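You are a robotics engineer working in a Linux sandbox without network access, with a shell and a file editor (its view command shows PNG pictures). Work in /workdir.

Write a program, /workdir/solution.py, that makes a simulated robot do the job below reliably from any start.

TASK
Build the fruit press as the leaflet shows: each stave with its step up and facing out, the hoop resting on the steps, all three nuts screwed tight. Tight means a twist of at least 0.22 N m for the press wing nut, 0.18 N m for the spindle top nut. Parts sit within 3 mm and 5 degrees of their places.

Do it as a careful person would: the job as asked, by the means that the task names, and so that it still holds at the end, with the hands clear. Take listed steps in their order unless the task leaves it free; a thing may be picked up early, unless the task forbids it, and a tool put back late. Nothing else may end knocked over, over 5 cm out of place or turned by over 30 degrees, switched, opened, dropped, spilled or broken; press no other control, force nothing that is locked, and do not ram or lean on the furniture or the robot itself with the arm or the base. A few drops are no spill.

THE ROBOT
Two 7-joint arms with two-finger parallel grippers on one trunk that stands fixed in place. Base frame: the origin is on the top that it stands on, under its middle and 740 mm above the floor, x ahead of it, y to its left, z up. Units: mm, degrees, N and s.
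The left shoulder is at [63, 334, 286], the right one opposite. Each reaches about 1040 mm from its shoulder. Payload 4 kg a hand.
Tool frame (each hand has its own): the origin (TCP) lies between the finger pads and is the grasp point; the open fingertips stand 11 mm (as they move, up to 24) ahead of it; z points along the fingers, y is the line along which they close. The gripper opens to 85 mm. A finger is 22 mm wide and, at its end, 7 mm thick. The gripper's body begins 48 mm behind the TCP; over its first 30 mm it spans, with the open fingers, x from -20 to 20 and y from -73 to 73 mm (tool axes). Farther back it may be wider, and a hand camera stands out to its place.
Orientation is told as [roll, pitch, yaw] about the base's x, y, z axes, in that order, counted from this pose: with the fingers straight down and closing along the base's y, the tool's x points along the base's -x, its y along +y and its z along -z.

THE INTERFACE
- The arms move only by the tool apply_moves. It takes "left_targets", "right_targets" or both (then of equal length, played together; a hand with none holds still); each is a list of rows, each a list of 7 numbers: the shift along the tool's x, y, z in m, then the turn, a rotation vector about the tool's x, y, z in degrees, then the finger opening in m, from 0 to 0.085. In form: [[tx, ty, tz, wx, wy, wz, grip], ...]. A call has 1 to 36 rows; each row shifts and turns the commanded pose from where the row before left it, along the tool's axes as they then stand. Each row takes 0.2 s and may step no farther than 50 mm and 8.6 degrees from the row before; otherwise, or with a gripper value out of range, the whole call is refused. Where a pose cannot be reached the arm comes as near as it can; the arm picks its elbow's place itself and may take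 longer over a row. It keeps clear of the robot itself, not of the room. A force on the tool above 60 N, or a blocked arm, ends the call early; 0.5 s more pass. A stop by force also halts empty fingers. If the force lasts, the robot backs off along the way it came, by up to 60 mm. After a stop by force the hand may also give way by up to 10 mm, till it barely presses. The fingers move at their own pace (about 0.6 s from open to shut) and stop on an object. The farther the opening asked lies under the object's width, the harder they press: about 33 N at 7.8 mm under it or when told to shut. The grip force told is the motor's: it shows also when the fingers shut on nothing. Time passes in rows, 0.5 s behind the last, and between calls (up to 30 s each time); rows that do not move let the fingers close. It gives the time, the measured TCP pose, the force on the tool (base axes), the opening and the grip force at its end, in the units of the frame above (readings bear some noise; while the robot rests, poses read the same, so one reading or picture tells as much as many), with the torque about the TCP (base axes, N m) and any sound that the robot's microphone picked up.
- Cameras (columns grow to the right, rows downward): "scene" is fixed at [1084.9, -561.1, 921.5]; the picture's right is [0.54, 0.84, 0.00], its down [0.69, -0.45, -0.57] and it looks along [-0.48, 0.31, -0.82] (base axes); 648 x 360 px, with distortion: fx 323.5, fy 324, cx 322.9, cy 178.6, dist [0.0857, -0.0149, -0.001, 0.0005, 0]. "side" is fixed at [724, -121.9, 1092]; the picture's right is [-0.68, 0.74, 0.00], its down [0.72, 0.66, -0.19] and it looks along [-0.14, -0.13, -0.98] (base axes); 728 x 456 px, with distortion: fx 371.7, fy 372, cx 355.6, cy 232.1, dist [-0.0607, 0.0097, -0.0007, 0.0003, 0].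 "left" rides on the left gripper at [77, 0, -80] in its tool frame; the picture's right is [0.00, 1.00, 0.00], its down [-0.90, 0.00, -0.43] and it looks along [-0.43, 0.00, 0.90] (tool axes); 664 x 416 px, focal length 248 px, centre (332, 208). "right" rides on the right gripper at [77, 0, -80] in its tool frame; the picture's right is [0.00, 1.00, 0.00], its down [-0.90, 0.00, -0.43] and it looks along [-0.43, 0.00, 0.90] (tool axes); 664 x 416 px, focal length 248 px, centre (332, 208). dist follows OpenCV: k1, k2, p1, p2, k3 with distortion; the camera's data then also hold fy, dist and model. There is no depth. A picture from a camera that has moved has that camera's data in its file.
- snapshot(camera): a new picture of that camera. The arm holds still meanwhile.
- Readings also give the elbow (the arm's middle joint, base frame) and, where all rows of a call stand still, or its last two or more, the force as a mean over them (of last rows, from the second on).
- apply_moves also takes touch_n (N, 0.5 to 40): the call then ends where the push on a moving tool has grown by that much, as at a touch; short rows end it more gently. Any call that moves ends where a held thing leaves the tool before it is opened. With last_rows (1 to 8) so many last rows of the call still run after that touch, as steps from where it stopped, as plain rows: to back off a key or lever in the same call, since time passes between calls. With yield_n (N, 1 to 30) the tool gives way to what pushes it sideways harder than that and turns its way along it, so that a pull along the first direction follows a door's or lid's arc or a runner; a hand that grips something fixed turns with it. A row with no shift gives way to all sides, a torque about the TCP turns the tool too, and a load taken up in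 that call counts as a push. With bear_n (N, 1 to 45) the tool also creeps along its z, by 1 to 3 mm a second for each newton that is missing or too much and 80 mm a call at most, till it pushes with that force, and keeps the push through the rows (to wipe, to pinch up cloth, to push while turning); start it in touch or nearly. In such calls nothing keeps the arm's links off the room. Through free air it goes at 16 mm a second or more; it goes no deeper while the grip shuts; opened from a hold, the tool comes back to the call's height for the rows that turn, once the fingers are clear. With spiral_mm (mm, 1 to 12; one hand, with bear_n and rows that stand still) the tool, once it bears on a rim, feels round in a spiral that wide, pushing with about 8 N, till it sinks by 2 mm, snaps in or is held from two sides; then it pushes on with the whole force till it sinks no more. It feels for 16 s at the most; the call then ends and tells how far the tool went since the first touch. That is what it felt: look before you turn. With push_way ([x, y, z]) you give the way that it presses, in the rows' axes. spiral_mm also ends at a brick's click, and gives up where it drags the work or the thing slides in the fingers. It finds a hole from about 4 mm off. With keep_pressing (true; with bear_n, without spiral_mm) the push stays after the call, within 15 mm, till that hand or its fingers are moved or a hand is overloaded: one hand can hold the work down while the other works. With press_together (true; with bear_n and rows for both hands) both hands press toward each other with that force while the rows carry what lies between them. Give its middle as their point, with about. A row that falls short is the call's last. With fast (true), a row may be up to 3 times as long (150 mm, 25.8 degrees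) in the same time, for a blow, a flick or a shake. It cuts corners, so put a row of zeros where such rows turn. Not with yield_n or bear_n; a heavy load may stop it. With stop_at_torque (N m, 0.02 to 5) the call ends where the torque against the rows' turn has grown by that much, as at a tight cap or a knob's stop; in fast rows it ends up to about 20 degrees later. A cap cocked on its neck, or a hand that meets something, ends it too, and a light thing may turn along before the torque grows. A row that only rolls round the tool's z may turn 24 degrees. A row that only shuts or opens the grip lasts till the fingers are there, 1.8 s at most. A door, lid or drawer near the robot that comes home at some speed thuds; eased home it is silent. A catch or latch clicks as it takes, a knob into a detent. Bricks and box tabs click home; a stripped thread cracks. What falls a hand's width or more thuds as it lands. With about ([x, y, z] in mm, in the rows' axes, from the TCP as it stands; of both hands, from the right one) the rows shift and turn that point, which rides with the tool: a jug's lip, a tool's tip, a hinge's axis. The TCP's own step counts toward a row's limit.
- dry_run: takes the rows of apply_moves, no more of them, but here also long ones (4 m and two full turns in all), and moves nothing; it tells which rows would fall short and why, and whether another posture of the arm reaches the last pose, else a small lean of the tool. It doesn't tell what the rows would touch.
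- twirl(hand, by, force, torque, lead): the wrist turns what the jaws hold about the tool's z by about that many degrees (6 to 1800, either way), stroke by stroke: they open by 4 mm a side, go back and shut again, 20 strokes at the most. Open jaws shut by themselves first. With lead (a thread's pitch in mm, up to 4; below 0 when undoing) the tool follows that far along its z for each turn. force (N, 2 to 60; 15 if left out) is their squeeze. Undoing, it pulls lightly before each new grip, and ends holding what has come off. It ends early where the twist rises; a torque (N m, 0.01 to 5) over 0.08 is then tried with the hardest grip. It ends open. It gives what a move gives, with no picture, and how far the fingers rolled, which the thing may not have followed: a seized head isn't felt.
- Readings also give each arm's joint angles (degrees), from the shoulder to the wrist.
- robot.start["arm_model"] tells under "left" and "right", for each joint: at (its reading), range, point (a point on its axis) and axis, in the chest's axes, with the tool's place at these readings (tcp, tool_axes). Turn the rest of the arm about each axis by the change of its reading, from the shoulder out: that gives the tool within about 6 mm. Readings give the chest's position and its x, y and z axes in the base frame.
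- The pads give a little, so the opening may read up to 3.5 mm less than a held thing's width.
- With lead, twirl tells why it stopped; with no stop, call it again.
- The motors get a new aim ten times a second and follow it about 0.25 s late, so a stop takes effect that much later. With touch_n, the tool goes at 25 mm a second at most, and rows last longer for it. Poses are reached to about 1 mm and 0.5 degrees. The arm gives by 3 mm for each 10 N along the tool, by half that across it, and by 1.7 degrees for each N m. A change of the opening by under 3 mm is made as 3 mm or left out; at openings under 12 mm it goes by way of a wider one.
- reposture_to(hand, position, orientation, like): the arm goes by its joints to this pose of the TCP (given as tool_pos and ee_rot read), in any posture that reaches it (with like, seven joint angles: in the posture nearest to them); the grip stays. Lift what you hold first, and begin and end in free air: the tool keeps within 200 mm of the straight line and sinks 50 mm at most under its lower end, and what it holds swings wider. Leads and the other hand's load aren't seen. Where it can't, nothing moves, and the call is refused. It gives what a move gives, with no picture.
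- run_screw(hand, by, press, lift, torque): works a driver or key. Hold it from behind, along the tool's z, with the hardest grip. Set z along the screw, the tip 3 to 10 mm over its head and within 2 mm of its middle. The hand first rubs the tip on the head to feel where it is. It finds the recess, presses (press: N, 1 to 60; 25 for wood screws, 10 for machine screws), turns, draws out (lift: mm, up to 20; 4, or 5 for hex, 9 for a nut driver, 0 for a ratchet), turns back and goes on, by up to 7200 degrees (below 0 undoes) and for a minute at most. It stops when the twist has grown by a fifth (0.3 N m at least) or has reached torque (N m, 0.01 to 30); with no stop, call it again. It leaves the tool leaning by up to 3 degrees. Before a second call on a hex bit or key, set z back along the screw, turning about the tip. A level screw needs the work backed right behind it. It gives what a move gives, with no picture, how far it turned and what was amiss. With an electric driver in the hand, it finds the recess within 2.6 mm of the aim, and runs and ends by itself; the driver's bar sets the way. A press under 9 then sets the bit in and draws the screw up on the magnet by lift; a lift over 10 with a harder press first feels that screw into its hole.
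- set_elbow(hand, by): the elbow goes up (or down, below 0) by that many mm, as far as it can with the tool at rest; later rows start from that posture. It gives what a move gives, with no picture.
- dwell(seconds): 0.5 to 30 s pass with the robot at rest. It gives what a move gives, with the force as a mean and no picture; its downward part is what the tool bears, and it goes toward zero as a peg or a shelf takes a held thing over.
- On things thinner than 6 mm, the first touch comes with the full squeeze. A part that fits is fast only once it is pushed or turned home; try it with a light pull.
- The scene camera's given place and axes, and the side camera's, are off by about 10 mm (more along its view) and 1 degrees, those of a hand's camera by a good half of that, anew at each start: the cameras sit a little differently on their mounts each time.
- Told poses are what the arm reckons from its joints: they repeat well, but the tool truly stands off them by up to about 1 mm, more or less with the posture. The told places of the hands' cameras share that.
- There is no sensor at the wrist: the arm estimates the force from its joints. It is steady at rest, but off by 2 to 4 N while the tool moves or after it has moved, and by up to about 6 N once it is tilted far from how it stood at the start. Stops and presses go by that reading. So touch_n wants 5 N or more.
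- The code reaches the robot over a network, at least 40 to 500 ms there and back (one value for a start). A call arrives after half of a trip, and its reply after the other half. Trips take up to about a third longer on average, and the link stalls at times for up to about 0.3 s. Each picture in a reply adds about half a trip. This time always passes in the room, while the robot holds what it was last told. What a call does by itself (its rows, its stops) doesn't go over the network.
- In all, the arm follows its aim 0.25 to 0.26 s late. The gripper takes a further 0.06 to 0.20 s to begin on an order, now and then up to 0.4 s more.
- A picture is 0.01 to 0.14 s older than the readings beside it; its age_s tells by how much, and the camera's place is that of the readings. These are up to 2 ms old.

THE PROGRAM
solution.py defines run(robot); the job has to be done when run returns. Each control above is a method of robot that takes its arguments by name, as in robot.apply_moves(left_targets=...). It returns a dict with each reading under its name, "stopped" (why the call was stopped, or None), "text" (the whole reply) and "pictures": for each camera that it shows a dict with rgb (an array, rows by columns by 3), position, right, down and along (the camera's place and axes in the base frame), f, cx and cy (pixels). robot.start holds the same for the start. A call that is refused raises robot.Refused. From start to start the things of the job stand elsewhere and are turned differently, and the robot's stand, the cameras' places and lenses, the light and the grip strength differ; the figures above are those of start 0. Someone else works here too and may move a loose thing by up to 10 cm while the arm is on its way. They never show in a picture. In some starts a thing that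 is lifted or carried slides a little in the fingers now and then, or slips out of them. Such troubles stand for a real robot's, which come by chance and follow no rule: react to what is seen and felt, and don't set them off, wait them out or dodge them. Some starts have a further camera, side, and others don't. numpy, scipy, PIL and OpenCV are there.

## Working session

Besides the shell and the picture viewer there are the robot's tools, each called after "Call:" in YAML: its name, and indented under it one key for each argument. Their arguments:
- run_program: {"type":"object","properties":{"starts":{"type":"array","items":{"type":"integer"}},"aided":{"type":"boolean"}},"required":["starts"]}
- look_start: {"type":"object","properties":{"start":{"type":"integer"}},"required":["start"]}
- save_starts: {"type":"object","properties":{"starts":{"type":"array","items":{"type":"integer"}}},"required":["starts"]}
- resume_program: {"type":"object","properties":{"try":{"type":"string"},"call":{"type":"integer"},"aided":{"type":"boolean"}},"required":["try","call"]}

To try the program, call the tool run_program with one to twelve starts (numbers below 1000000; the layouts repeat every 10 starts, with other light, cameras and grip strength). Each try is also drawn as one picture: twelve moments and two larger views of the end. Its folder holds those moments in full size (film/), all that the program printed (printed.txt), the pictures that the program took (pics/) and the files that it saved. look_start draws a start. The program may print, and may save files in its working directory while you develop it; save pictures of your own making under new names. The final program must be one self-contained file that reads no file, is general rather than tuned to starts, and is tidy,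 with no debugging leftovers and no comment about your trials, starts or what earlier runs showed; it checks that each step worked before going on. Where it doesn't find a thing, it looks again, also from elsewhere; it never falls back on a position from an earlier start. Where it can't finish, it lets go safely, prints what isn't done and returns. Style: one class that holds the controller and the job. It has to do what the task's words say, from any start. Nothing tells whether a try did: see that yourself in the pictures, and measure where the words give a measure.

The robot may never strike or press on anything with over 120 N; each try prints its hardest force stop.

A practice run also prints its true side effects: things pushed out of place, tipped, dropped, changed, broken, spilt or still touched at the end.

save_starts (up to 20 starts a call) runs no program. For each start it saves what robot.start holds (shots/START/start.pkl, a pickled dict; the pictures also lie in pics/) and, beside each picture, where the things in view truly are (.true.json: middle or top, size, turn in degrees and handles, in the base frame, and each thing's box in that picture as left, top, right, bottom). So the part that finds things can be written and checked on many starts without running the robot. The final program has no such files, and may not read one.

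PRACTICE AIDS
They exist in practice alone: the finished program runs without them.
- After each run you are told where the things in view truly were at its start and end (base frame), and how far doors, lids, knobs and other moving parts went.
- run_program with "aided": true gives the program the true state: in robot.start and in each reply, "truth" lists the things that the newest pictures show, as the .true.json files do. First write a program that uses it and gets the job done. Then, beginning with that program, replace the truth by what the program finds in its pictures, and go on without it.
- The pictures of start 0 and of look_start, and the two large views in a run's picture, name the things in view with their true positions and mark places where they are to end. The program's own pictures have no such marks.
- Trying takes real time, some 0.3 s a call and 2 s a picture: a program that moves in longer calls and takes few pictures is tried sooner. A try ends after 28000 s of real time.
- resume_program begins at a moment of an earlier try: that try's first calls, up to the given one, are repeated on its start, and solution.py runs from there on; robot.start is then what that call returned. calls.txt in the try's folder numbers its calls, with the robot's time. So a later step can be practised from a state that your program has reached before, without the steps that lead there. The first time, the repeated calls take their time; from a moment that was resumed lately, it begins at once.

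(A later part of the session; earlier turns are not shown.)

Call:
run_program:
  starts: [100,101,102,103,104,105,106,107,108,109]

```text
start 100: the program ran to its end; ended at 2347 s after 877 calls; force stops 1, the hardest at 74 N; side effects: none; picture: runs/027_start100/film.png
truly, at the start (base frame, mm): fruit press base middle [559.0, -186.0, 102.0], turned 5.0 degrees; slotted foot ring middle [828.0, -163.0, 17.0], turned 3.0 degrees; oak press stave middle [161.0, -260.0, 59.0], turned 0.0 degrees; oak press stave middle [213.0, -260.0, 59.0], turned 0.0 degrees; oak press stave middle [265.0, -260.0, 59.0], turned 0.0 degrees; oak press stave middle [317.0, -260.0, 59.0], turned 0.0 degrees; oak press stave middle [369.0, -260.0, 59.0], turned 0.0 degrees; oak press stave middle [161.0, -190.0, 59.0], turned 0.0 degrees; oak press stave middle [213.0, -190.0, 59.0], turned 0.0 degrees; oak press stave middle [265.0, -190.0, 59.0], turned 0.0 degrees; oak press stave middle [317.0, -190.0, 59.0], turned 0.0 degrees; oak press stave middle [369.0, -190.0, 59.0], turned 0.0 degrees; press basket hoop middle [776.0, -316.0, 21.0], turned 3.0 degrees; pressing plunger middle [931.0, -268.0, 54.0], turned 3.0 degrees; press beam with spindle middle [265.0, -118.0, 75.0], turned 0.0 degrees; press turning bar middle [265.0, -335.0, 24.0], turned 0.0 degrees
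truly, at the end (base frame, mm): fruit press base middle [559.0, -186.0, 102.0], turned 5.0 degrees; slotted foot ring middle [558.0, -175.0, 39.0], turned 5.0 degrees; oak press stave middle [604.0, -156.0, 81.0], turned 113.0 degrees; oak press stave middle [235.0, -249.0, 20.0], turned 28.0 degrees; oak press stave middle [196.0, -141.0, 32.0], turned -75.0 degrees; oak press stave middle [301.0, -169.0, 62.0], turned 16.0 degrees; oak press stave middle [359.0, -155.0, 59.0], turned 15.0 degrees; oak press stave middle [258.0, -74.0, 14.0], turned -77.0 degrees; oak press stave middle [554.0, -125.0, 81.0], turned -175.0 degrees; oak press stave middle [204.0, -89.0, 52.0], turned 35.0 degrees; oak press stave middle [291.0, -101.0, 59.0], turned 15.0 degrees; oak press stave middle [343.0, -93.0, 59.0], turned 15.0 degrees; press basket hoop middle [776.0, -316.0, 21.0], turned 3.0 degrees; pressing plunger middle [931.0, -268.0, 54.0], turned 3.0 degrees; press beam with spindle middle [263.0, -38.0, 77.0], turned 14.0 degrees; press turning bar middle [304.0, -287.0, 14.0], turned 36.0 degrees
Setback with the stave: it does not go into its place.
Setback with the stave: no grip brings it to its place.
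Setback with the stave: no grip brings it to its place.
Setback with the stave: no grip brings it to its place.
Setback with the stave: no grip brings it to its place.
Setback with the stave: the hand was stopped on its way (stopped in row 6 (left hand): the held thing left the tool; the commanded pose is now the measured one).
Setback with the stave: the hand was stopped on its way (stopped in row 11 (left hand): the held thing left the tool; the commanded pose is now the measured one).
Setback with the stave: the hand was stopped on its way (stopped in row 29 (left hand): the force on the tool passed its limit at 74 N (the readings are from after the stop); the commanded pose is now the measured one).
Setback with the stave: it has shifted in the fingers.
Setback with the stave: found no clear way for the hand.
Setback with the stave: found no clear way for the hand.
Setback with the stave: found no clear way for the hand.
Setback with the stave: found no clear way for the hand.
Setback with the stave: found no clear way for the hand.
Setback with the stave: found no clear way for the hand.
Setback with the stave: found no clear way for the hand.
Setback with the stave: found no clear way for the hand.
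Setback with the stave: found no clear way for the hand.
Setback with the stave: found no clear way for the hand.
Setback with the stave: found no clear way for the hand.
Setback with the stave: found no clear way for the hand.
Giving up.
Not in place: stave, stave, stave, stave, stave, stave, stave, stave, hoop, plunger, beam, wing nut, wing nut, bar, top nut.

start 101: the program ran to its end; ended at 1571 s after 618 calls; force stops 0; side effects: none; picture: runs/027_start101/film.png
truly, at the start (base frame, mm): fruit press base middle [559.0, -176.0, 102.0], turned 3.0 degrees; slotted foot ring middle [835.0, -156.0, 17.0], turned -2.0 degrees; oak press stave middle [161.0, -260.0, 59.0], turned 0.0 degrees; oak press stave middle [213.0, -260.0, 59.0], turned 0.0 degrees; oak press stave middle [265.0, -260.0, 59.0], turned 0.0 degrees; oak press stave middle [317.0, -260.0, 59.0], turned 0.0 degrees; oak press stave middle [369.0, -260.0, 59.0], turned 0.0 degrees; oak press stave middle [161.0, -190.0, 59.0], turned 0.0 degrees; oak press stave middle [213.0, -190.0, 59.0], turned 0.0 degrees; oak press stave middle [265.0, -190.0, 59.0], turned 0.0 degrees; oak press stave middle [317.0, -190.0, 59.0], turned 0.0 degrees; oak press stave middle [369.0, -190.0, 59.0], turned 0.0 degrees; press basket hoop middle [789.0, -335.0, 21.0], turned 160.0 degrees; pressing plunger middle [929.0, -269.0, 54.0], turned -2.0 degrees; press beam with spindle middle [265.0, -118.0, 75.0], turned 0.0 degrees; press turning bar middle [197.0, -352.0, 14.0], turned -9.0 degrees
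truly, at the end (base frame, mm): fruit press base middle [559.0, -176.0, 102.0], turned 3.0 degrees; slotted foot ring middle [560.0, -164.0, 39.0], turned -177.0 degrees; oak press stave middle [607.0, -147.0, 81.0], turned 111.0 degrees; oak press stave middle [562.0, -215.0, 81.0], turned 3.0 degrees; oak press stave middle [513.0, -182.0, 81.0], turned -69.0 degrees; oak press stave middle [533.0, -206.0, 81.0], turned -34.0 degrees; oak press stave middle [587.0, -122.0, 81.0], turned 147.0 degrees; oak press stave middle [511.0, -151.0, 81.0], turned -105.0 degrees; oak press stave middle [557.0, -114.0, 81.0], turned -178.0 degrees; oak press stave middle [528.0, -125.0, 81.0], turned -141.0 degrees; oak press stave middle [592.0, -203.0, 81.0], turned 39.0 degrees; oak press stave middle [608.0, -178.0, 81.0], turned 75.0 degrees; press basket hoop middle [560.0, -165.0, 131.0], turned -177.0 degrees; pressing plunger middle [559.0, -164.0, 76.0], turned -20.0 degrees; press beam with spindle middle [560.0, -165.0, 192.0], turned 3.0 degrees; press turning bar middle [559.0, -165.0, 236.0], turned -177.0 degrees
The press is built and its three nuts are tight.

start 102: the program ran to its end; ended at 2024 s after 800 calls; force stops 0; side effects: none; picture: runs/027_start102/film.png
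truly, at the start (base frame, mm): fruit press base middle [563.0, -201.0, 102.0], turned -5.0 degrees; slotted foot ring middle [837.0, -150.0, 17.0], turned -2.0 degrees; oak press stave middle [158.0, -245.0, 59.0], turned 2.0 degrees; oak press stave middle [210.0, -243.0, 59.0], turned 2.0 degrees; oak press stave middle [262.0, -241.0, 59.0], turned 2.0 degrees; oak press stave middle [314.0, -239.0, 59.0], turned 2.0 degrees; oak press stave middle [366.0, -237.0, 59.0], turned 2.0 degrees; oak press stave middle [156.0, -175.0, 59.0], turned 2.0 degrees; oak press stave middle [208.0, -173.0, 59.0], turned 2.0 degrees; oak press stave middle [260.0, -171.0, 59.0], turned 2.0 degrees; oak press stave middle [312.0, -169.0, 59.0], turned 2.0 degrees; oak press stave middle [364.0, -167.0, 59.0], turned 2.0 degrees; press basket hoop middle [771.0, -298.0, 21.0], turned -2.0 degrees; pressing plunger middle [972.0, -346.0, 54.0], turned -5.0 degrees; press beam with spindle middle [257.0, -99.0, 75.0], turned 2.0 degrees; press turning bar middle [258.0, -350.0, 14.0], turned 36.0 degrees
truly, at the end (base frame, mm): fruit press base middle [563.0, -201.0, 102.0], turned -5.0 degrees; slotted foot ring middle [565.0, -190.0, 39.0], turned 174.0 degrees; oak press stave middle [614.0, -179.0, 81.0], turned 102.0 degrees; oak press stave middle [570.0, -140.0, 81.0], turned 174.0 degrees; oak press stave middle [598.0, -152.0, 81.0], turned 138.0 degrees; oak press stave middle [532.0, -227.0, 81.0], turned -42.0 degrees; oak press stave middle [519.0, -169.0, 81.0], turned -114.0 degrees; oak press stave middle [560.0, -240.0, 81.0], turned -6.0 degrees; oak press stave middle [516.0, -200.0, 81.0], turned -78.0 degrees; oak press stave middle [540.0, -146.0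, 81.0], turned -150.0 degrees; oak press stave middle [590.0, -234.0, 81.0], turned 30.0 degrees; oak press stave middle [611.0, -210.0, 81.0], turned 66.0 degrees; press basket hoop middle [565.0, -190.0, 131.0], turned 12.0 degrees; pressing plunger middle [566.0, -190.0, 76.0], turned 82.0 degrees; press beam with spindle middle [565.0, -190.0, 192.0], turned -5.0 degrees; press turning bar middle [565.0, -190.0, 236.0], turned -5.0 degrees
Setback with the stave: the rack is not where it was seen.
Setback with the wing nut: the fingers did not get hold of it.
The press is built and its three nuts are tight.

start 103: the program ran to its end; ended at 1487 s after 547 calls; force stops 0; side effects: none; picture: runs/027_start103/film.png
truly, at the start (base frame, mm): fruit press base middle [554.0, -171.0, 102.0], turned -1.0 degrees; slotted foot ring middle [815.0, -146.0, 17.0], turned 0.0 degrees; oak press stave middle [160.0, -250.0, 59.0], turned -5.0 degrees; oak press stave middle [211.0, -254.0, 59.0], turned -5.0 degrees; oak press stave middle [263.0, -259.0, 59.0], turned -5.0 degrees; oak press stave middle [315.0, -263.0, 59.0], turned -5.0 degrees; oak press stave middle [367.0, -268.0, 59.0], turned -5.0 degrees; oak press stave middle [166.0, -180.0, 59.0], turned -5.0 degrees; oak press stave middle [217.0, -185.0, 59.0], turned -5.0 degrees; oak press stave middle [269.0, -189.0, 59.0], turned -5.0 degrees; oak press stave middle [321.0, -193.0, 59.0], turned -5.0 degrees; oak press stave middle [373.0, -198.0, 59.0], turned -5.0 degrees; press basket hoop middle [782.0, -354.0, 21.0], turned 14.0 degrees; pressing plunger middle [946.0, -341.0, 54.0], turned 96.0 degrees; press beam with spindle middle [275.0, -117.0, 75.0], turned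 -5.0 degrees; press turning bar middle [257.0, -333.0, 24.0], turned -5.0 degrees
truly, at the end (base frame, mm): fruit press base middle [554.0, -170.0, 102.0], turned -1.0 degrees; slotted foot ring middle [555.0, -159.0, 39.0], turned 179.0 degrees; oak press stave middle [603.0, -144.0, 81.0], turned 107.0 degrees; oak press stave middle [556.0, -109.0, 81.0], turned 179.0 degrees; oak press stave middle [526.0, -199.0, 81.0], turned -37.0 degrees; oak press stave middle [585.0, -199.0, 81.0], turned 35.0 degrees; oak press stave middle [585.0, -118.0, 81.0], turned 143.0 degrees; oak press stave middle [555.0, -209.0, 81.0], turned -1.0 degrees; oak press stave middle [508.0, -174.0, 81.0], turned -73.0 degrees; oak press stave middle [526.0, -118.0, 81.0], turned -145.0 degrees; oak press stave middle [508.0, -143.0, 81.0], turned -109.0 degrees; oak press stave middle [603.0, -174.0, 81.0], turned 71.0 degrees; press basket hoop middle [556.0, -159.0, 131.0], turned 34.0 degrees; pressing plunger middle [556.0, -159.0, 76.0], turned 70.0 degrees; press beam with spindle middle [555.0, -160.0, 192.0], turned -1.0 degrees; press turning bar middle [556.0, -160.0, 236.0], turned 179.0 degrees
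Setback with the wing nut: the fingers did not get hold of it.
The press is built and its three nuts are tight.

start 104: the program ran to its end; ended at 1585 s after 641 calls; force stops 0; side effects: none; picture: runs/027_start104/film.png
truly, at the start (base frame, mm): fruit press base middle [550.0, -180.0, 102.0], turned 0.0 degrees; slotted foot ring middle [833.0, -149.0, 17.0], turned 2.0 degrees; oak press stave middle [165.0, -264.0, 59.0], turned 2.0 degrees; oak press stave middle [217.0, -263.0, 59.0], turned 2.0 degrees; oak press stave middle [269.0, -261.0, 59.0], turned 2.0 degrees; oak press stave middle [321.0, -260.0, 59.0], turned 2.0 degrees; oak press stave middle [373.0, -258.0, 59.0], turned 2.0 degrees; oak press stave middle [163.0, -194.0, 59.0], turned 2.0 degrees; oak press stave middle [215.0, -193.0, 59.0], turned 2.0 degrees; oak press stave middle [267.0, -191.0, 59.0], turned 2.0 degrees; oak press stave middle [319.0, -190.0, 59.0], turned 2.0 degrees; oak press stave middle [371.0, -188.0, 59.0], turned 2.0 degrees; press basket hoop middle [718.0, -360.0, 18.0], turned -107.0 degrees; pressing plunger middle [935.0, -256.0, 54.0], turned 2.0 degrees; press beam with spindle middle [265.0, -119.0, 75.0], turned 2.0 degrees; press turning bar middle [249.0, -349.0, 20.0], turned -102.0 degrees
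truly, at the end (base frame, mm): fruit press base middle [550.0, -180.0, 102.0], turned 0.0 degrees; slotted foot ring middle [551.0, -169.0, 39.0], turned -180.0 degrees; oak press stave middle [598.0, -153.0, 81.0], turned 108.0 degrees; oak press stave middle [550.0, -118.0, 81.0], turned -179.0 degrees; oak press stave middle [580.0, -128.0, 81.0], turned 144.0 degrees; oak press stave middle [522.0, -209.0, 81.0], turned -36.0 degrees; oak press stave middle [503.0, -153.0, 81.0], turned -108.0 degrees; oak press stave middle [551.0, -219.0, 81.0], turned 0.0 degrees; oak press stave middle [503.0, -184.0, 81.0], turned -71.0 degrees; oak press stave middle [521.0, -128.0, 81.0], turned -143.0 degrees; oak press stave middle [581.0, -209.0, 81.0], turned 36.0 degrees; oak press stave middle [599.0, -183.0, 81.0], turned 73.0 degrees; press basket hoop middle [551.0, -168.0, 131.0], turned -88.0 degrees; pressing plunger middle [552.0, -168.0, 76.0], turned -20.0 degrees; press beam with spindle middle [551.0, -169.0, 192.0], turned 1.0 degrees; press turning bar middle [551.0, -169.0, 236.0], turned 0.0 degrees
Setback with the plunger: the hand was stopped on its way (stopped in row 3 (right hand): the held thing left the tool; the commanded pose is now the measured one).
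Setback with the wing nut: the fingers did not get hold of it.
Setback with the wing nut: found no clear way for the hand.
The press is built and its three nuts are tight.

start 105: the program ran to its end; ended at 3378 s after 1234 calls; force stops 0; side effects: none; picture: runs/027_start105/film.png
truly, at the start (base frame, mm): fruit press base middle [550.0, -180.0, 102.0], turned 0.0 degrees; slotted foot ring middle [825.0, -156.0, 17.0], turned 0.0 degrees; oak press stave middle [166.0, -255.0, 59.0], turned -1.0 degrees; oak press stave middle [218.0, -256.0, 59.0], turned -1.0 degrees; oak press stave middle [270.0, -257.0, 59.0], turned -1.0 degrees; oak press stave middle [322.0, -258.0, 59.0], turned -1.0 degrees; oak press stave middle [374.0, -259.0, 59.0], turned -1.0 degrees; oak press stave middle [167.0, -185.0, 59.0], turned -1.0 degrees; oak press stave middle [219.0, -186.0, 59.0], turned -1.0 degrees; oak press stave middle [271.0, -187.0, 59.0], turned -1.0 degrees; oak press stave middle [323.0, -188.0, 59.0], turned -1.0 degrees; oak press stave middle [375.0, -189.0, 59.0], turned -1.0 degrees; press basket hoop middle [683.0, -353.0, 18.0], turned 169.0 degrees; pressing plunger middle [827.0, -276.0, 54.0], turned -81.0 degrees; press beam with spindle middle [272.0, -115.0, 75.0], turned -1.0 degrees; press turning bar middle [323.0, -390.0, 14.0], turned 158.0 degrees
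truly, at the end (base frame, mm): fruit press base middle [550.0, -180.0, 102.0], turned 0.0 degrees; slotted foot ring middle [551.0, -169.0, 39.0], turned -180.0 degrees; oak press stave middle [598.0, -153.0, 81.0], turned 108.0 degrees; oak press stave middle [551.0, -119.0, 81.0], turned -180.0 degrees; oak press stave middle [522.0, -210.0, 81.0], turned -35.0 degrees; oak press stave middle [580.0, -128.0, 81.0], turned 144.0 degrees; oak press stave middle [503.0, -153.0, 81.0], turned -108.0 degrees; oak press stave middle [551.0, -219.0, 81.0], turned 0.0 degrees; oak press stave middle [504.0, -185.0, 81.0], turned -72.0 degrees; oak press stave middle [521.0, -128.0, 81.0], turned -144.0 degrees; oak press stave middle [581.0, -209.0, 81.0], turned 36.0 degrees; oak press stave middle [599.0, -185.0, 81.0], turned 72.0 degrees; press basket hoop middle [552.0, -169.0, 131.0], turned -173.0 degrees; pressing plunger middle [552.0, -170.0, 76.0], turned -115.0 degrees; press beam with spindle middle [551.0, -169.0, 192.0], turned 0.0 degrees; press turning bar middle [551.0, -169.0, 236.0], turned 0.0 degrees
Setback with the stave: the hand was stopped on its way (stopped in row 6 (right hand): the held thing left the tool; the commanded pose is now the measured one).
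Setback with the stave: it is not where it was seen.
Setback with the plunger: the fingers did not get hold of it.
Setback with the wing nut: the fingers did not get hold of it.
Setback with the wing nut: the hand was stopped on its way (stopped in row 17 (right hand): the held thing left the tool; the commanded pose is now the measured one).
Setback with the wing nut: the fingers did not get hold of it.
Setback with the wing nut: the fingers did not get hold of it.
Looking from elsewhere: found no clear way for the hand.
Setback with the wing nut: the fingers did not get hold of it.
Looking from elsewhere: found no clear way for the hand.
Looking from elsewhere: found no clear way for the hand.
Looking from elsewhere: found no clear way for the hand.
Setback with the wing nut: it has shifted in the fingers.
Leaving out a picture: found no clear way for the hand.
Setback with the wing nut: the fingers did not get hold of it.
Setback with the bar: the hand was stopped on its way (stopped in row 9 (right hand): the held thing left the tool; the commanded pose is now the measured one).
The press is built and its three nuts are tight.

start 106: the program ran to its end; ended at 1595 s after 569 calls; force stops 0; side effects: none; picture: runs/027_start106/film.png
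truly, at the start (base frame, mm): fruit press base middle [376.0, 124.0, 102.0], turned 42.0 degrees; slotted foot ring middle [564.0, 338.0, 17.0], turned 41.0 degrees; oak press stave middle [126.0, -210.0, 59.0], turned 41.0 degrees; oak press stave middle [165.0, -175.0, 59.0], turned 41.0 degrees; oak press stave middle [204.0, -141.0, 59.0], turned 41.0 degrees; oak press stave middle [242.0, -106.0, 59.0], turned 41.0 degrees; oak press stave middle [281.0, -72.0, 59.0], turned 41.0 degrees; oak press stave middle [79.0, -157.0, 59.0], turned 41.0 degrees; oak press stave middle [118.0, -123.0, 59.0], turned 41.0 degrees; oak press stave middle [157.0, -89.0, 59.0], turned 41.0 degrees; oak press stave middle [196.0, -54.0, 59.0], turned 41.0 degrees; oak press stave middle [235.0, -20.0, 59.0], turned 41.0 degrees; press basket hoop middle [616.0, 158.0, 21.0], turned -136.0 degrees; pressing plunger middle [788.0, 326.0, 52.0], turned 126.0 degrees; press beam with spindle middle [109.0, -35.0, 75.0], turned 41.0 degrees; press turning bar middle [384.0, -151.0, 14.0], turned 42.0 degrees
truly, at the end (base frame, mm): fruit press base middle [376.0, 123.0, 102.0], turned 42.0 degrees; slotted foot ring middle [369.0, 131.0, 39.0], turned 42.0 degrees; oak press stave middle [402.0, 94.0, 81.0], turned 43.0 degrees; oak press stave middle [393.0, 174.0, 81.0], turned 151.0 degrees; oak press stave middle [375.0, 81.0, 81.0], turned 7.0 degrees; oak press stave middle [319.0, 140.0, 81.0], turned -102.0 degrees; oak press stave middle [418.0, 121.0, 81.0], turned 78.0 degrees; oak press stave middle [344.0, 87.0, 81.0], turned -30.0 degrees; oak press stave middle [363.0, 180.0, 81.0], turned -174.0 degrees; oak press stave middle [323.0, 110.0, 81.0], turned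 -66.0 degrees; oak press stave middle [414.0, 152.0, 81.0], turned 115.0 degrees; oak press stave middle [335.0, 167.0, 81.0], turned -138.0 degrees; press basket hoop middle [369.0, 130.0, 131.0], turned -154.0 degrees; pressing plunger middle [368.0, 131.0, 76.0], turned 138.0 degrees; press beam with spindle middle [369.0, 131.0, 192.0], turned 42.0 degrees; press turning bar middle [369.0, 131.0, 236.0], turned -138.0 degrees
The press is built and its three nuts are tight.

start 107: the program ran to its end; ended at 1767 s after 648 calls; force stops 0; side effects: none; picture: runs/027_start107/film.png
truly, at the start (base frame, mm): fruit press base middle [550.0, -193.0, 102.0], turned -10.0 degrees; slotted foot ring middle [850.0, -171.0, 17.0], turned 169.0 degrees; oak press stave middle [164.0, -244.0, 59.0], turned -1.0 degrees; oak press stave middle [216.0, -245.0, 59.0], turned -1.0 degrees; oak press stave middle [268.0, -246.0, 59.0], turned -1.0 degrees; oak press stave middle [320.0, -246.0, 59.0], turned -1.0 degrees; oak press stave middle [372.0, -247.0, 59.0], turned -1.0 degrees; oak press stave middle [164.0, -174.0, 59.0], turned -1.0 degrees; oak press stave middle [216.0, -175.0, 59.0], turned -1.0 degrees; oak press stave middle [268.0, -176.0, 59.0], turned -1.0 degrees; oak press stave middle [320.0, -176.0, 59.0], turned -1.0 degrees; oak press stave middle [372.0, -177.0, 59.0], turned -1.0 degrees; press basket hoop middle [764.0, -323.0, 21.0], turned -1.0 degrees; pressing plunger middle [985.0, -341.0, 52.0], turned -64.0 degrees; press beam with spindle middle [269.0, -104.0, 75.0], turned -1.0 degrees; press turning bar middle [267.0, -321.0, 24.0], turned -1.0 degrees
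truly, at the end (base frame, mm): fruit press base middle [550.0, -194.0, 102.0], turned -10.0 degrees; slotted foot ring middle [552.0, -183.0, 39.0], turned -9.0 degrees; oak press stave middle [602.0, -175.0, 81.0], turned 99.0 degrees; oak press stave middle [560.0, -133.0, 81.0], turned 171.0 degrees; oak press stave middle [517.0, -218.0, 81.0], turned -45.0 degrees; oak press stave middle [588.0, -147.0, 81.0], turned 135.0 degrees; oak press stave middle [508.0, -160.0, 81.0], turned -117.0 degrees; oak press stave middle [544.0, -232.0, 81.0], turned -9.0 degrees; oak press stave middle [503.0, -191.0, 81.0], turned -81.0 degrees; oak press stave middle [530.0, -138.0, 81.0], turned -153.0 degrees; oak press stave middle [575.0, -228.0, 81.0], turned 27.0 degrees; oak press stave middle [597.0, -205.0, 81.0], turned 63.0 degrees; press basket hoop middle [552.0, -183.0, 131.0], turned 10.0 degrees; pressing plunger middle [553.0, -182.0, 76.0], turned -120.0 degrees; press beam with spindle middle [552.0, -183.0, 192.0], turned -10.0 degrees; press turning bar middle [552.0, -183.0, 236.0], turned 170.0 degrees
Setback with the wing nut: the fingers did not get hold of it.
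Setback with the wing nut: the fingers did not get hold of it.
Setback with the wing nut: found no clear way for the hand.
Setback with the wing nut: found no clear way for the hand.
Setback with the wing nut: found no clear way for the hand.
The press is built and its three nuts are tight.

start 108: the program ran to its end; ended at 1699 s after 583 calls; force stops 0; side effects: none; picture: runs/027_start108/film.png
truly, at the start (base frame, mm): fruit press base middle [550.0, -180.0, 102.0], turned 0.0 degrees; slotted foot ring middle [874.0, -155.0, 17.0], turned 170.0 degrees; oak press stave middle [161.0, -260.0, 59.0], turned 0.0 degrees; oak press stave middle [213.0, -260.0, 59.0], turned 0.0 degrees; oak press stave middle [265.0, -260.0, 59.0], turned 0.0 degrees; oak press stave middle [317.0, -260.0, 59.0], turned 0.0 degrees; oak press stave middle [369.0, -260.0, 59.0], turned 0.0 degrees; oak press stave middle [161.0, -190.0, 59.0], turned 0.0 degrees; oak press stave middle [213.0, -190.0, 59.0], turned 0.0 degrees; oak press stave middle [265.0, -190.0, 59.0], turned 0.0 degrees; oak press stave middle [317.0, -190.0, 59.0], turned 0.0 degrees; oak press stave middle [369.0, -190.0, 59.0], turned 0.0 degrees; press basket hoop middle [753.0, -334.0, 21.0], turned -40.0 degrees; pressing plunger middle [984.0, -359.0, 52.0], turned 62.0 degrees; press beam with spindle middle [265.0, -118.0, 75.0], turned 0.0 degrees; press turning bar middle [237.0, -347.0, 20.0], turned -124.0 degrees
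truly, at the end (base frame, mm): fruit press base middle [550.0, -180.0, 102.0], turned 0.0 degrees; slotted foot ring middle [550.0, -168.0, 39.0], turned 0.0 degrees; oak press stave middle [597.0, -152.0, 81.0], turned 108.0 degrees; oak press stave middle [549.0, -118.0, 81.0], turned -180.0 degrees; oak press stave middle [579.0, -127.0, 81.0], turned 144.0 degrees; oak press stave middle [521.0, -209.0, 81.0], turned -36.0 degrees; oak press stave middle [502.0, -152.0, 81.0], turned -108.0 degrees; oak press stave middle [550.0, -218.0, 81.0], turned 0.0 degrees; oak press stave middle [502.0, -184.0, 81.0], turned -72.0 degrees; oak press stave middle [520.0, -127.0, 81.0], turned -144.0 degrees; oak press stave middle [580.0, -208.0, 81.0], turned 36.0 degrees; oak press stave middle [598.0, -183.0, 81.0], turned 72.0 degrees; press basket hoop middle [550.0, -168.0, 131.0], turned -19.0 degrees; pressing plunger middle [550.0, -167.0, 76.0], turned 33.0 degrees; press beam with spindle middle [550.0, -168.0, 192.0], turned 0.0 degrees; press turning bar middle [550.0, -168.0, 236.0], turned 0.0 degrees
Setback with the wing nut: the fingers did not get hold of it.
The press is built and its three nuts are tight.

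start 109: the program ran to its end; ended at 1685 s after 665 calls; force stops 0; side effects: none; picture: runs/027_start109/film.png
truly, at the start (base frame, mm): fruit press base middle [374.0, 122.0, 102.0], turned 44.0 degrees; slotted foot ring middle [552.0, 332.0, 17.0], turned 45.0 degrees; oak press stave middle [151.0, -218.0, 59.0], turned 46.0 degrees; oak press stave middle [188.0, -180.0, 59.0], turned 46.0 degrees; oak press stave middle [224.0, -143.0, 59.0], turned 46.0 degrees; oak press stave middle [260.0, -106.0, 59.0], turned 46.0 degrees; oak press stave middle [297.0, -69.0, 59.0], turned 46.0 degrees; oak press stave middle [101.0, -169.0, 59.0], turned 46.0 degrees; oak press stave middle [137.0, -132.0, 59.0], turned 46.0 degrees; oak press stave middle [174.0, -94.0, 59.0], turned 46.0 degrees; oak press stave middle [210.0, -57.0, 59.0], turned 46.0 degrees; oak press stave middle [246.0, -20.0, 59.0], turned 46.0 degrees; press basket hoop middle [616.0, 183.0, 21.0], turned 45.0 degrees; pressing plunger middle [747.0, 371.0, 51.0], turned 47.0 degrees; press beam with spindle middle [122.0, -44.0, 75.0], turned 46.0 degrees; press turning bar middle [298.0, -217.0, 14.0], turned 56.0 degrees
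truly, at the end (base frame, mm): fruit press base middle [374.0, 122.0, 102.0], turned 45.0 degrees; slotted foot ring middle [367.0, 130.0, 39.0], turned 45.0 degrees; oak press stave middle [359.0, 179.0, 81.0], turned -171.0 degrees; oak press stave middle [390.0, 174.0, 81.0], turned 153.0 degrees; oak press stave middle [375.0, 80.0, 81.0], turned 9.0 degrees; oak press stave middle [417.0, 122.0, 81.0], turned 81.0 degrees; oak press stave middle [402.0, 94.0, 81.0], turned 45.0 degrees; oak press stave middle [344.0, 85.0, 81.0], turned -27.0 degrees; oak press stave middle [332.0, 165.0, 81.0], turned -135.0 degrees; oak press stave middle [318.0, 137.0, 81.0], turned -99.0 degrees; oak press stave middle [323.0, 107.0, 81.0], turned -63.0 degrees; oak press stave middle [412.0, 153.0, 81.0], turned 117.0 degrees; press basket hoop middle [367.0, 130.0, 131.0], turned 29.0 degrees; pressing plunger middle [368.0, 130.0, 76.0], turned 32.0 degrees; press beam with spindle middle [368.0, 130.0, 192.0], turned 45.0 degrees; press turning bar middle [367.0, 130.0, 236.0], turned -135.0 degrees
Setback with the wing nut: the fingers did not get hold of it.
Setback with the wing nut: the fingers did not get hold of it.
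The press is built and its three nuts are tight.
```

```bash
cd /workdir && ls runs/027_start100 && ls runs/027_start100/pics | wc -l && ls runs/027_start100/pics | head -8 && sed -n 1,5p runs/027_start100/calls.txt | cut -c1-300 && grep -n "stop" runs/027_start100/calls.txt | cut -c1-220 | head -60
```

```text
calls.txt
film
film.png
pics
printed.txt
solution.py
502
000_left.json
000_left.png
000_right.json
000_right.png
000_scene.json
000_scene.png
000_side.json
000_side.png
1 2.1 s apply_moves
2 3.0 s apply_moves
3 7.4 s apply_moves
4 9.3 s reposture_to
5 10.1 s apply_moves
```

View /workdir/runs/027_start100/film.png

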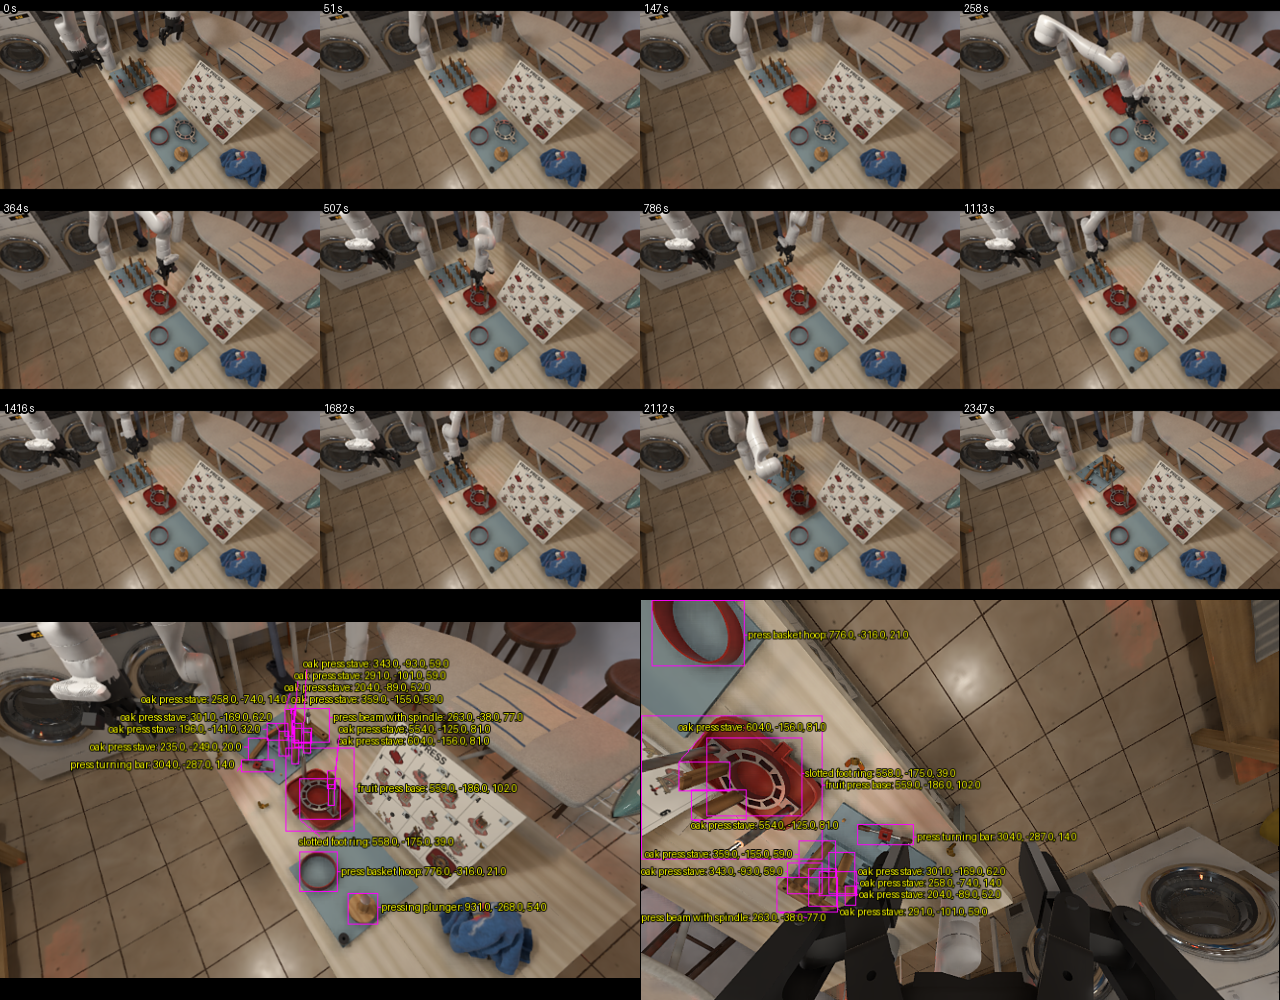

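```bash
cd /workdir/runs/027_start100 && ls pics/*.png | sed 's/pics\///; s/.png//' | tr '\n' ' ' | cut -c1-3200; echo; cat pics/$(ls pics | grep json | sed -n 40p); grep snapshot calls.txt | sed -n 1,110p | awk '{printf "%s@%s ",$1,$2}'
```

```text
000_left 000_right 000_scene 000_side 009_left 011_left 014_left 016_left 023_right 027_right 029_right 032_right 034_right 037_right 044_left 048_left 050_left 053_left 055_left 061_right 065_right 067_right 069_right 072_right 078_left 081_left 083_left 085_left 087_left 093_right 096_right 098_right 100_right 102_right 105_right 107_right 112_right 116_right 118_right 120_right 123_right 125_right 129_right 133_right 137_right 139_right 142_right 146_right 150_right 154_right 160_right 164_right 168_right 171_right 173_right 178_right 185_left 189_left 192_left 194_left 199_left 203_left 207_left 211_left 216_left 220_left 224_left 228_left 233_left 237_left 241_left 245_left 249_left 254_left 257_left 259_left 263_left 267_left 272_left 276_left 280_left 284_left 288_left 293_left 297_left 301_left 305_left 309_left 313_left 318_left 322_left 326_left 330_left 334_left 338_left 342_left 344_left 348_left 352_left 356_left 360_left 365_left 369_left 373_left 377_left 381_left 385_left 390_left 394_left 398_left 402_left 407_left 414_left 416_left 418_left 420_left 424_left 431_left 433_left 435_left 437_left 440_left 442_left 451_left 455_left 457_left 459_left 461_left 463_left 469_right 472_right 474_right 476_right 479_right 481_right 483_right 485_right 487_right 489_right 491_right 493_right 496_right 498_right 500_right 502_right 504_right 507_right 509_right 511_right 518_left 526_left 528_left 531_left 538_left 540_left 543_left 556_left 559_left 561_left 563_left 565_left 568_left 573_right 575_right 577_right 579_right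 581_right 583_right 585_right 588_right 590_right 592_right 594_right 596_right 599_right 601_right 603_right 605_right 607_right 609_right 611_right 613_right 615_right 618_right 624_left 631_left 633_left 636_left 646_left 648_left 652_left 659_left 661_left 673_left 677_left 679_left 681_left 683_left 685_left 690_right 692_right 694_right 696_right 698_right 700_right 702_right 705_right 707_right 709_right 711_right 713_right 716_right 718_right 720_right 722_right 727_left 734_left 736_left 740_left 748_left 750_left 757_left 760_left 763_left 765_left 767_left 770_left 781_left 784_left 787_left 789_left 791_left 794_left 800_right 804_right 807_right 809_right 811_right 814_right 816_right 818_right 821_right 823_right 825_right 827_right 830_right 832_right 834_right 836_right 840_right 844_right 

{"position": [605.1, -239.0, 334.0], "right": [-0.2073, -0.9783, 0.0025], "down": [-0.9414, 0.2001, 0.2714], "along": [-0.266, 0.054, -0.9624], "f": 247.6, "cx": 332.0, "cy": 208.0, "age_s": 0.041}7@15.7 9@20.4 11@24.1 13@27.1 18@38.1 21@51.3 23@55.0 25@57.8 27@60.3 29@63.6 34@103.4 37@116.0 39@119.7 41@122.6 43@125.2 48@135.3 51@148.0 53@151.7 55@154.4 57@157.0 62@182.5 64@188.6 66@192.2 68@195.1 70@198.3 75@208.4 77@214.6 79@218.5 81@221.5 83@225.0 85@257.6 87@260.4 91@271.6 95@276.8 97@281.8 99@283.5 101@286.0 103@288.9 107@299.4 110@310.6 114@315.7 116@321.2 118@323.6 122@328.0 126@333.4 130@338.6 135@344.9 139@352.6 143@357.5 145@364.2 147@366.6 152@373.4 158@388.4 162@393.5 165@403.4 167@406.0 171@411.4 175@417.0 179@422.6 183@428.1 187@433.7 191@439.3 195@444.9 199@450.4 203@456.0 207@461.6 211@467.1 215@472.6 219@478.3 223@483.8 226@488.6 228@491.1 232@496.7 236@502.4 240@508.0 244@513.6 248@519.2 252@524.9 256@530.4 260@535.7 264@541.1 268@546.6 272@552.0 276@557.2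 280@562.5 284@567.8 288@573.1 292@578.6 296@584.1 300@589.5 304@594.9 307@599.6 309@602.2 313@607.6 317@613.2 321@618.7 325@624.4 329@630.0 333@635.6 337@641.6 341@647.2 345@652.9 349@658.5 353@664.1 357@669.7 361@675.3 365@680.9 370@696.4 376@704.0 378@708.4 
```

```bash
cd /workdir && python - <<'E'
import cv2,numpy as np
d='runs/027_start100/pics/'
def S(names,cols,out,crop=None,z=1):
    ims=[]
    for n in names:
        im=cv2.imread(d+n+'.png')
        if crop: im=im[crop[1]:crop[3],crop[0]:crop[2]]
        im=cv2.resize(im,None,fx=z,fy=z,interpolation=cv2.INTER_CUBIC); cv2.putText(im,n,(5,18),0,.6,(0,255,255),2); ims.append(im)
    while len(ims)%cols: ims.append(ims[0]*0)
    cv2.imwrite(out,np.vstack([np.hstack(ims[i:i+cols]) for i in range(0,len(ims),cols)]))
S(['000_left','009_left','014_left','023_right','029_right','034_right','185_left','189_left','192_left'],3,'/tmp/a.png',z=.9)
S(['194_left','199_left','203_left','207_left','233_left','257_left','259_left','407_left'],4,'/tmp/b.png',(220,130,440,400),2)
E
```

```text
(no output)
```

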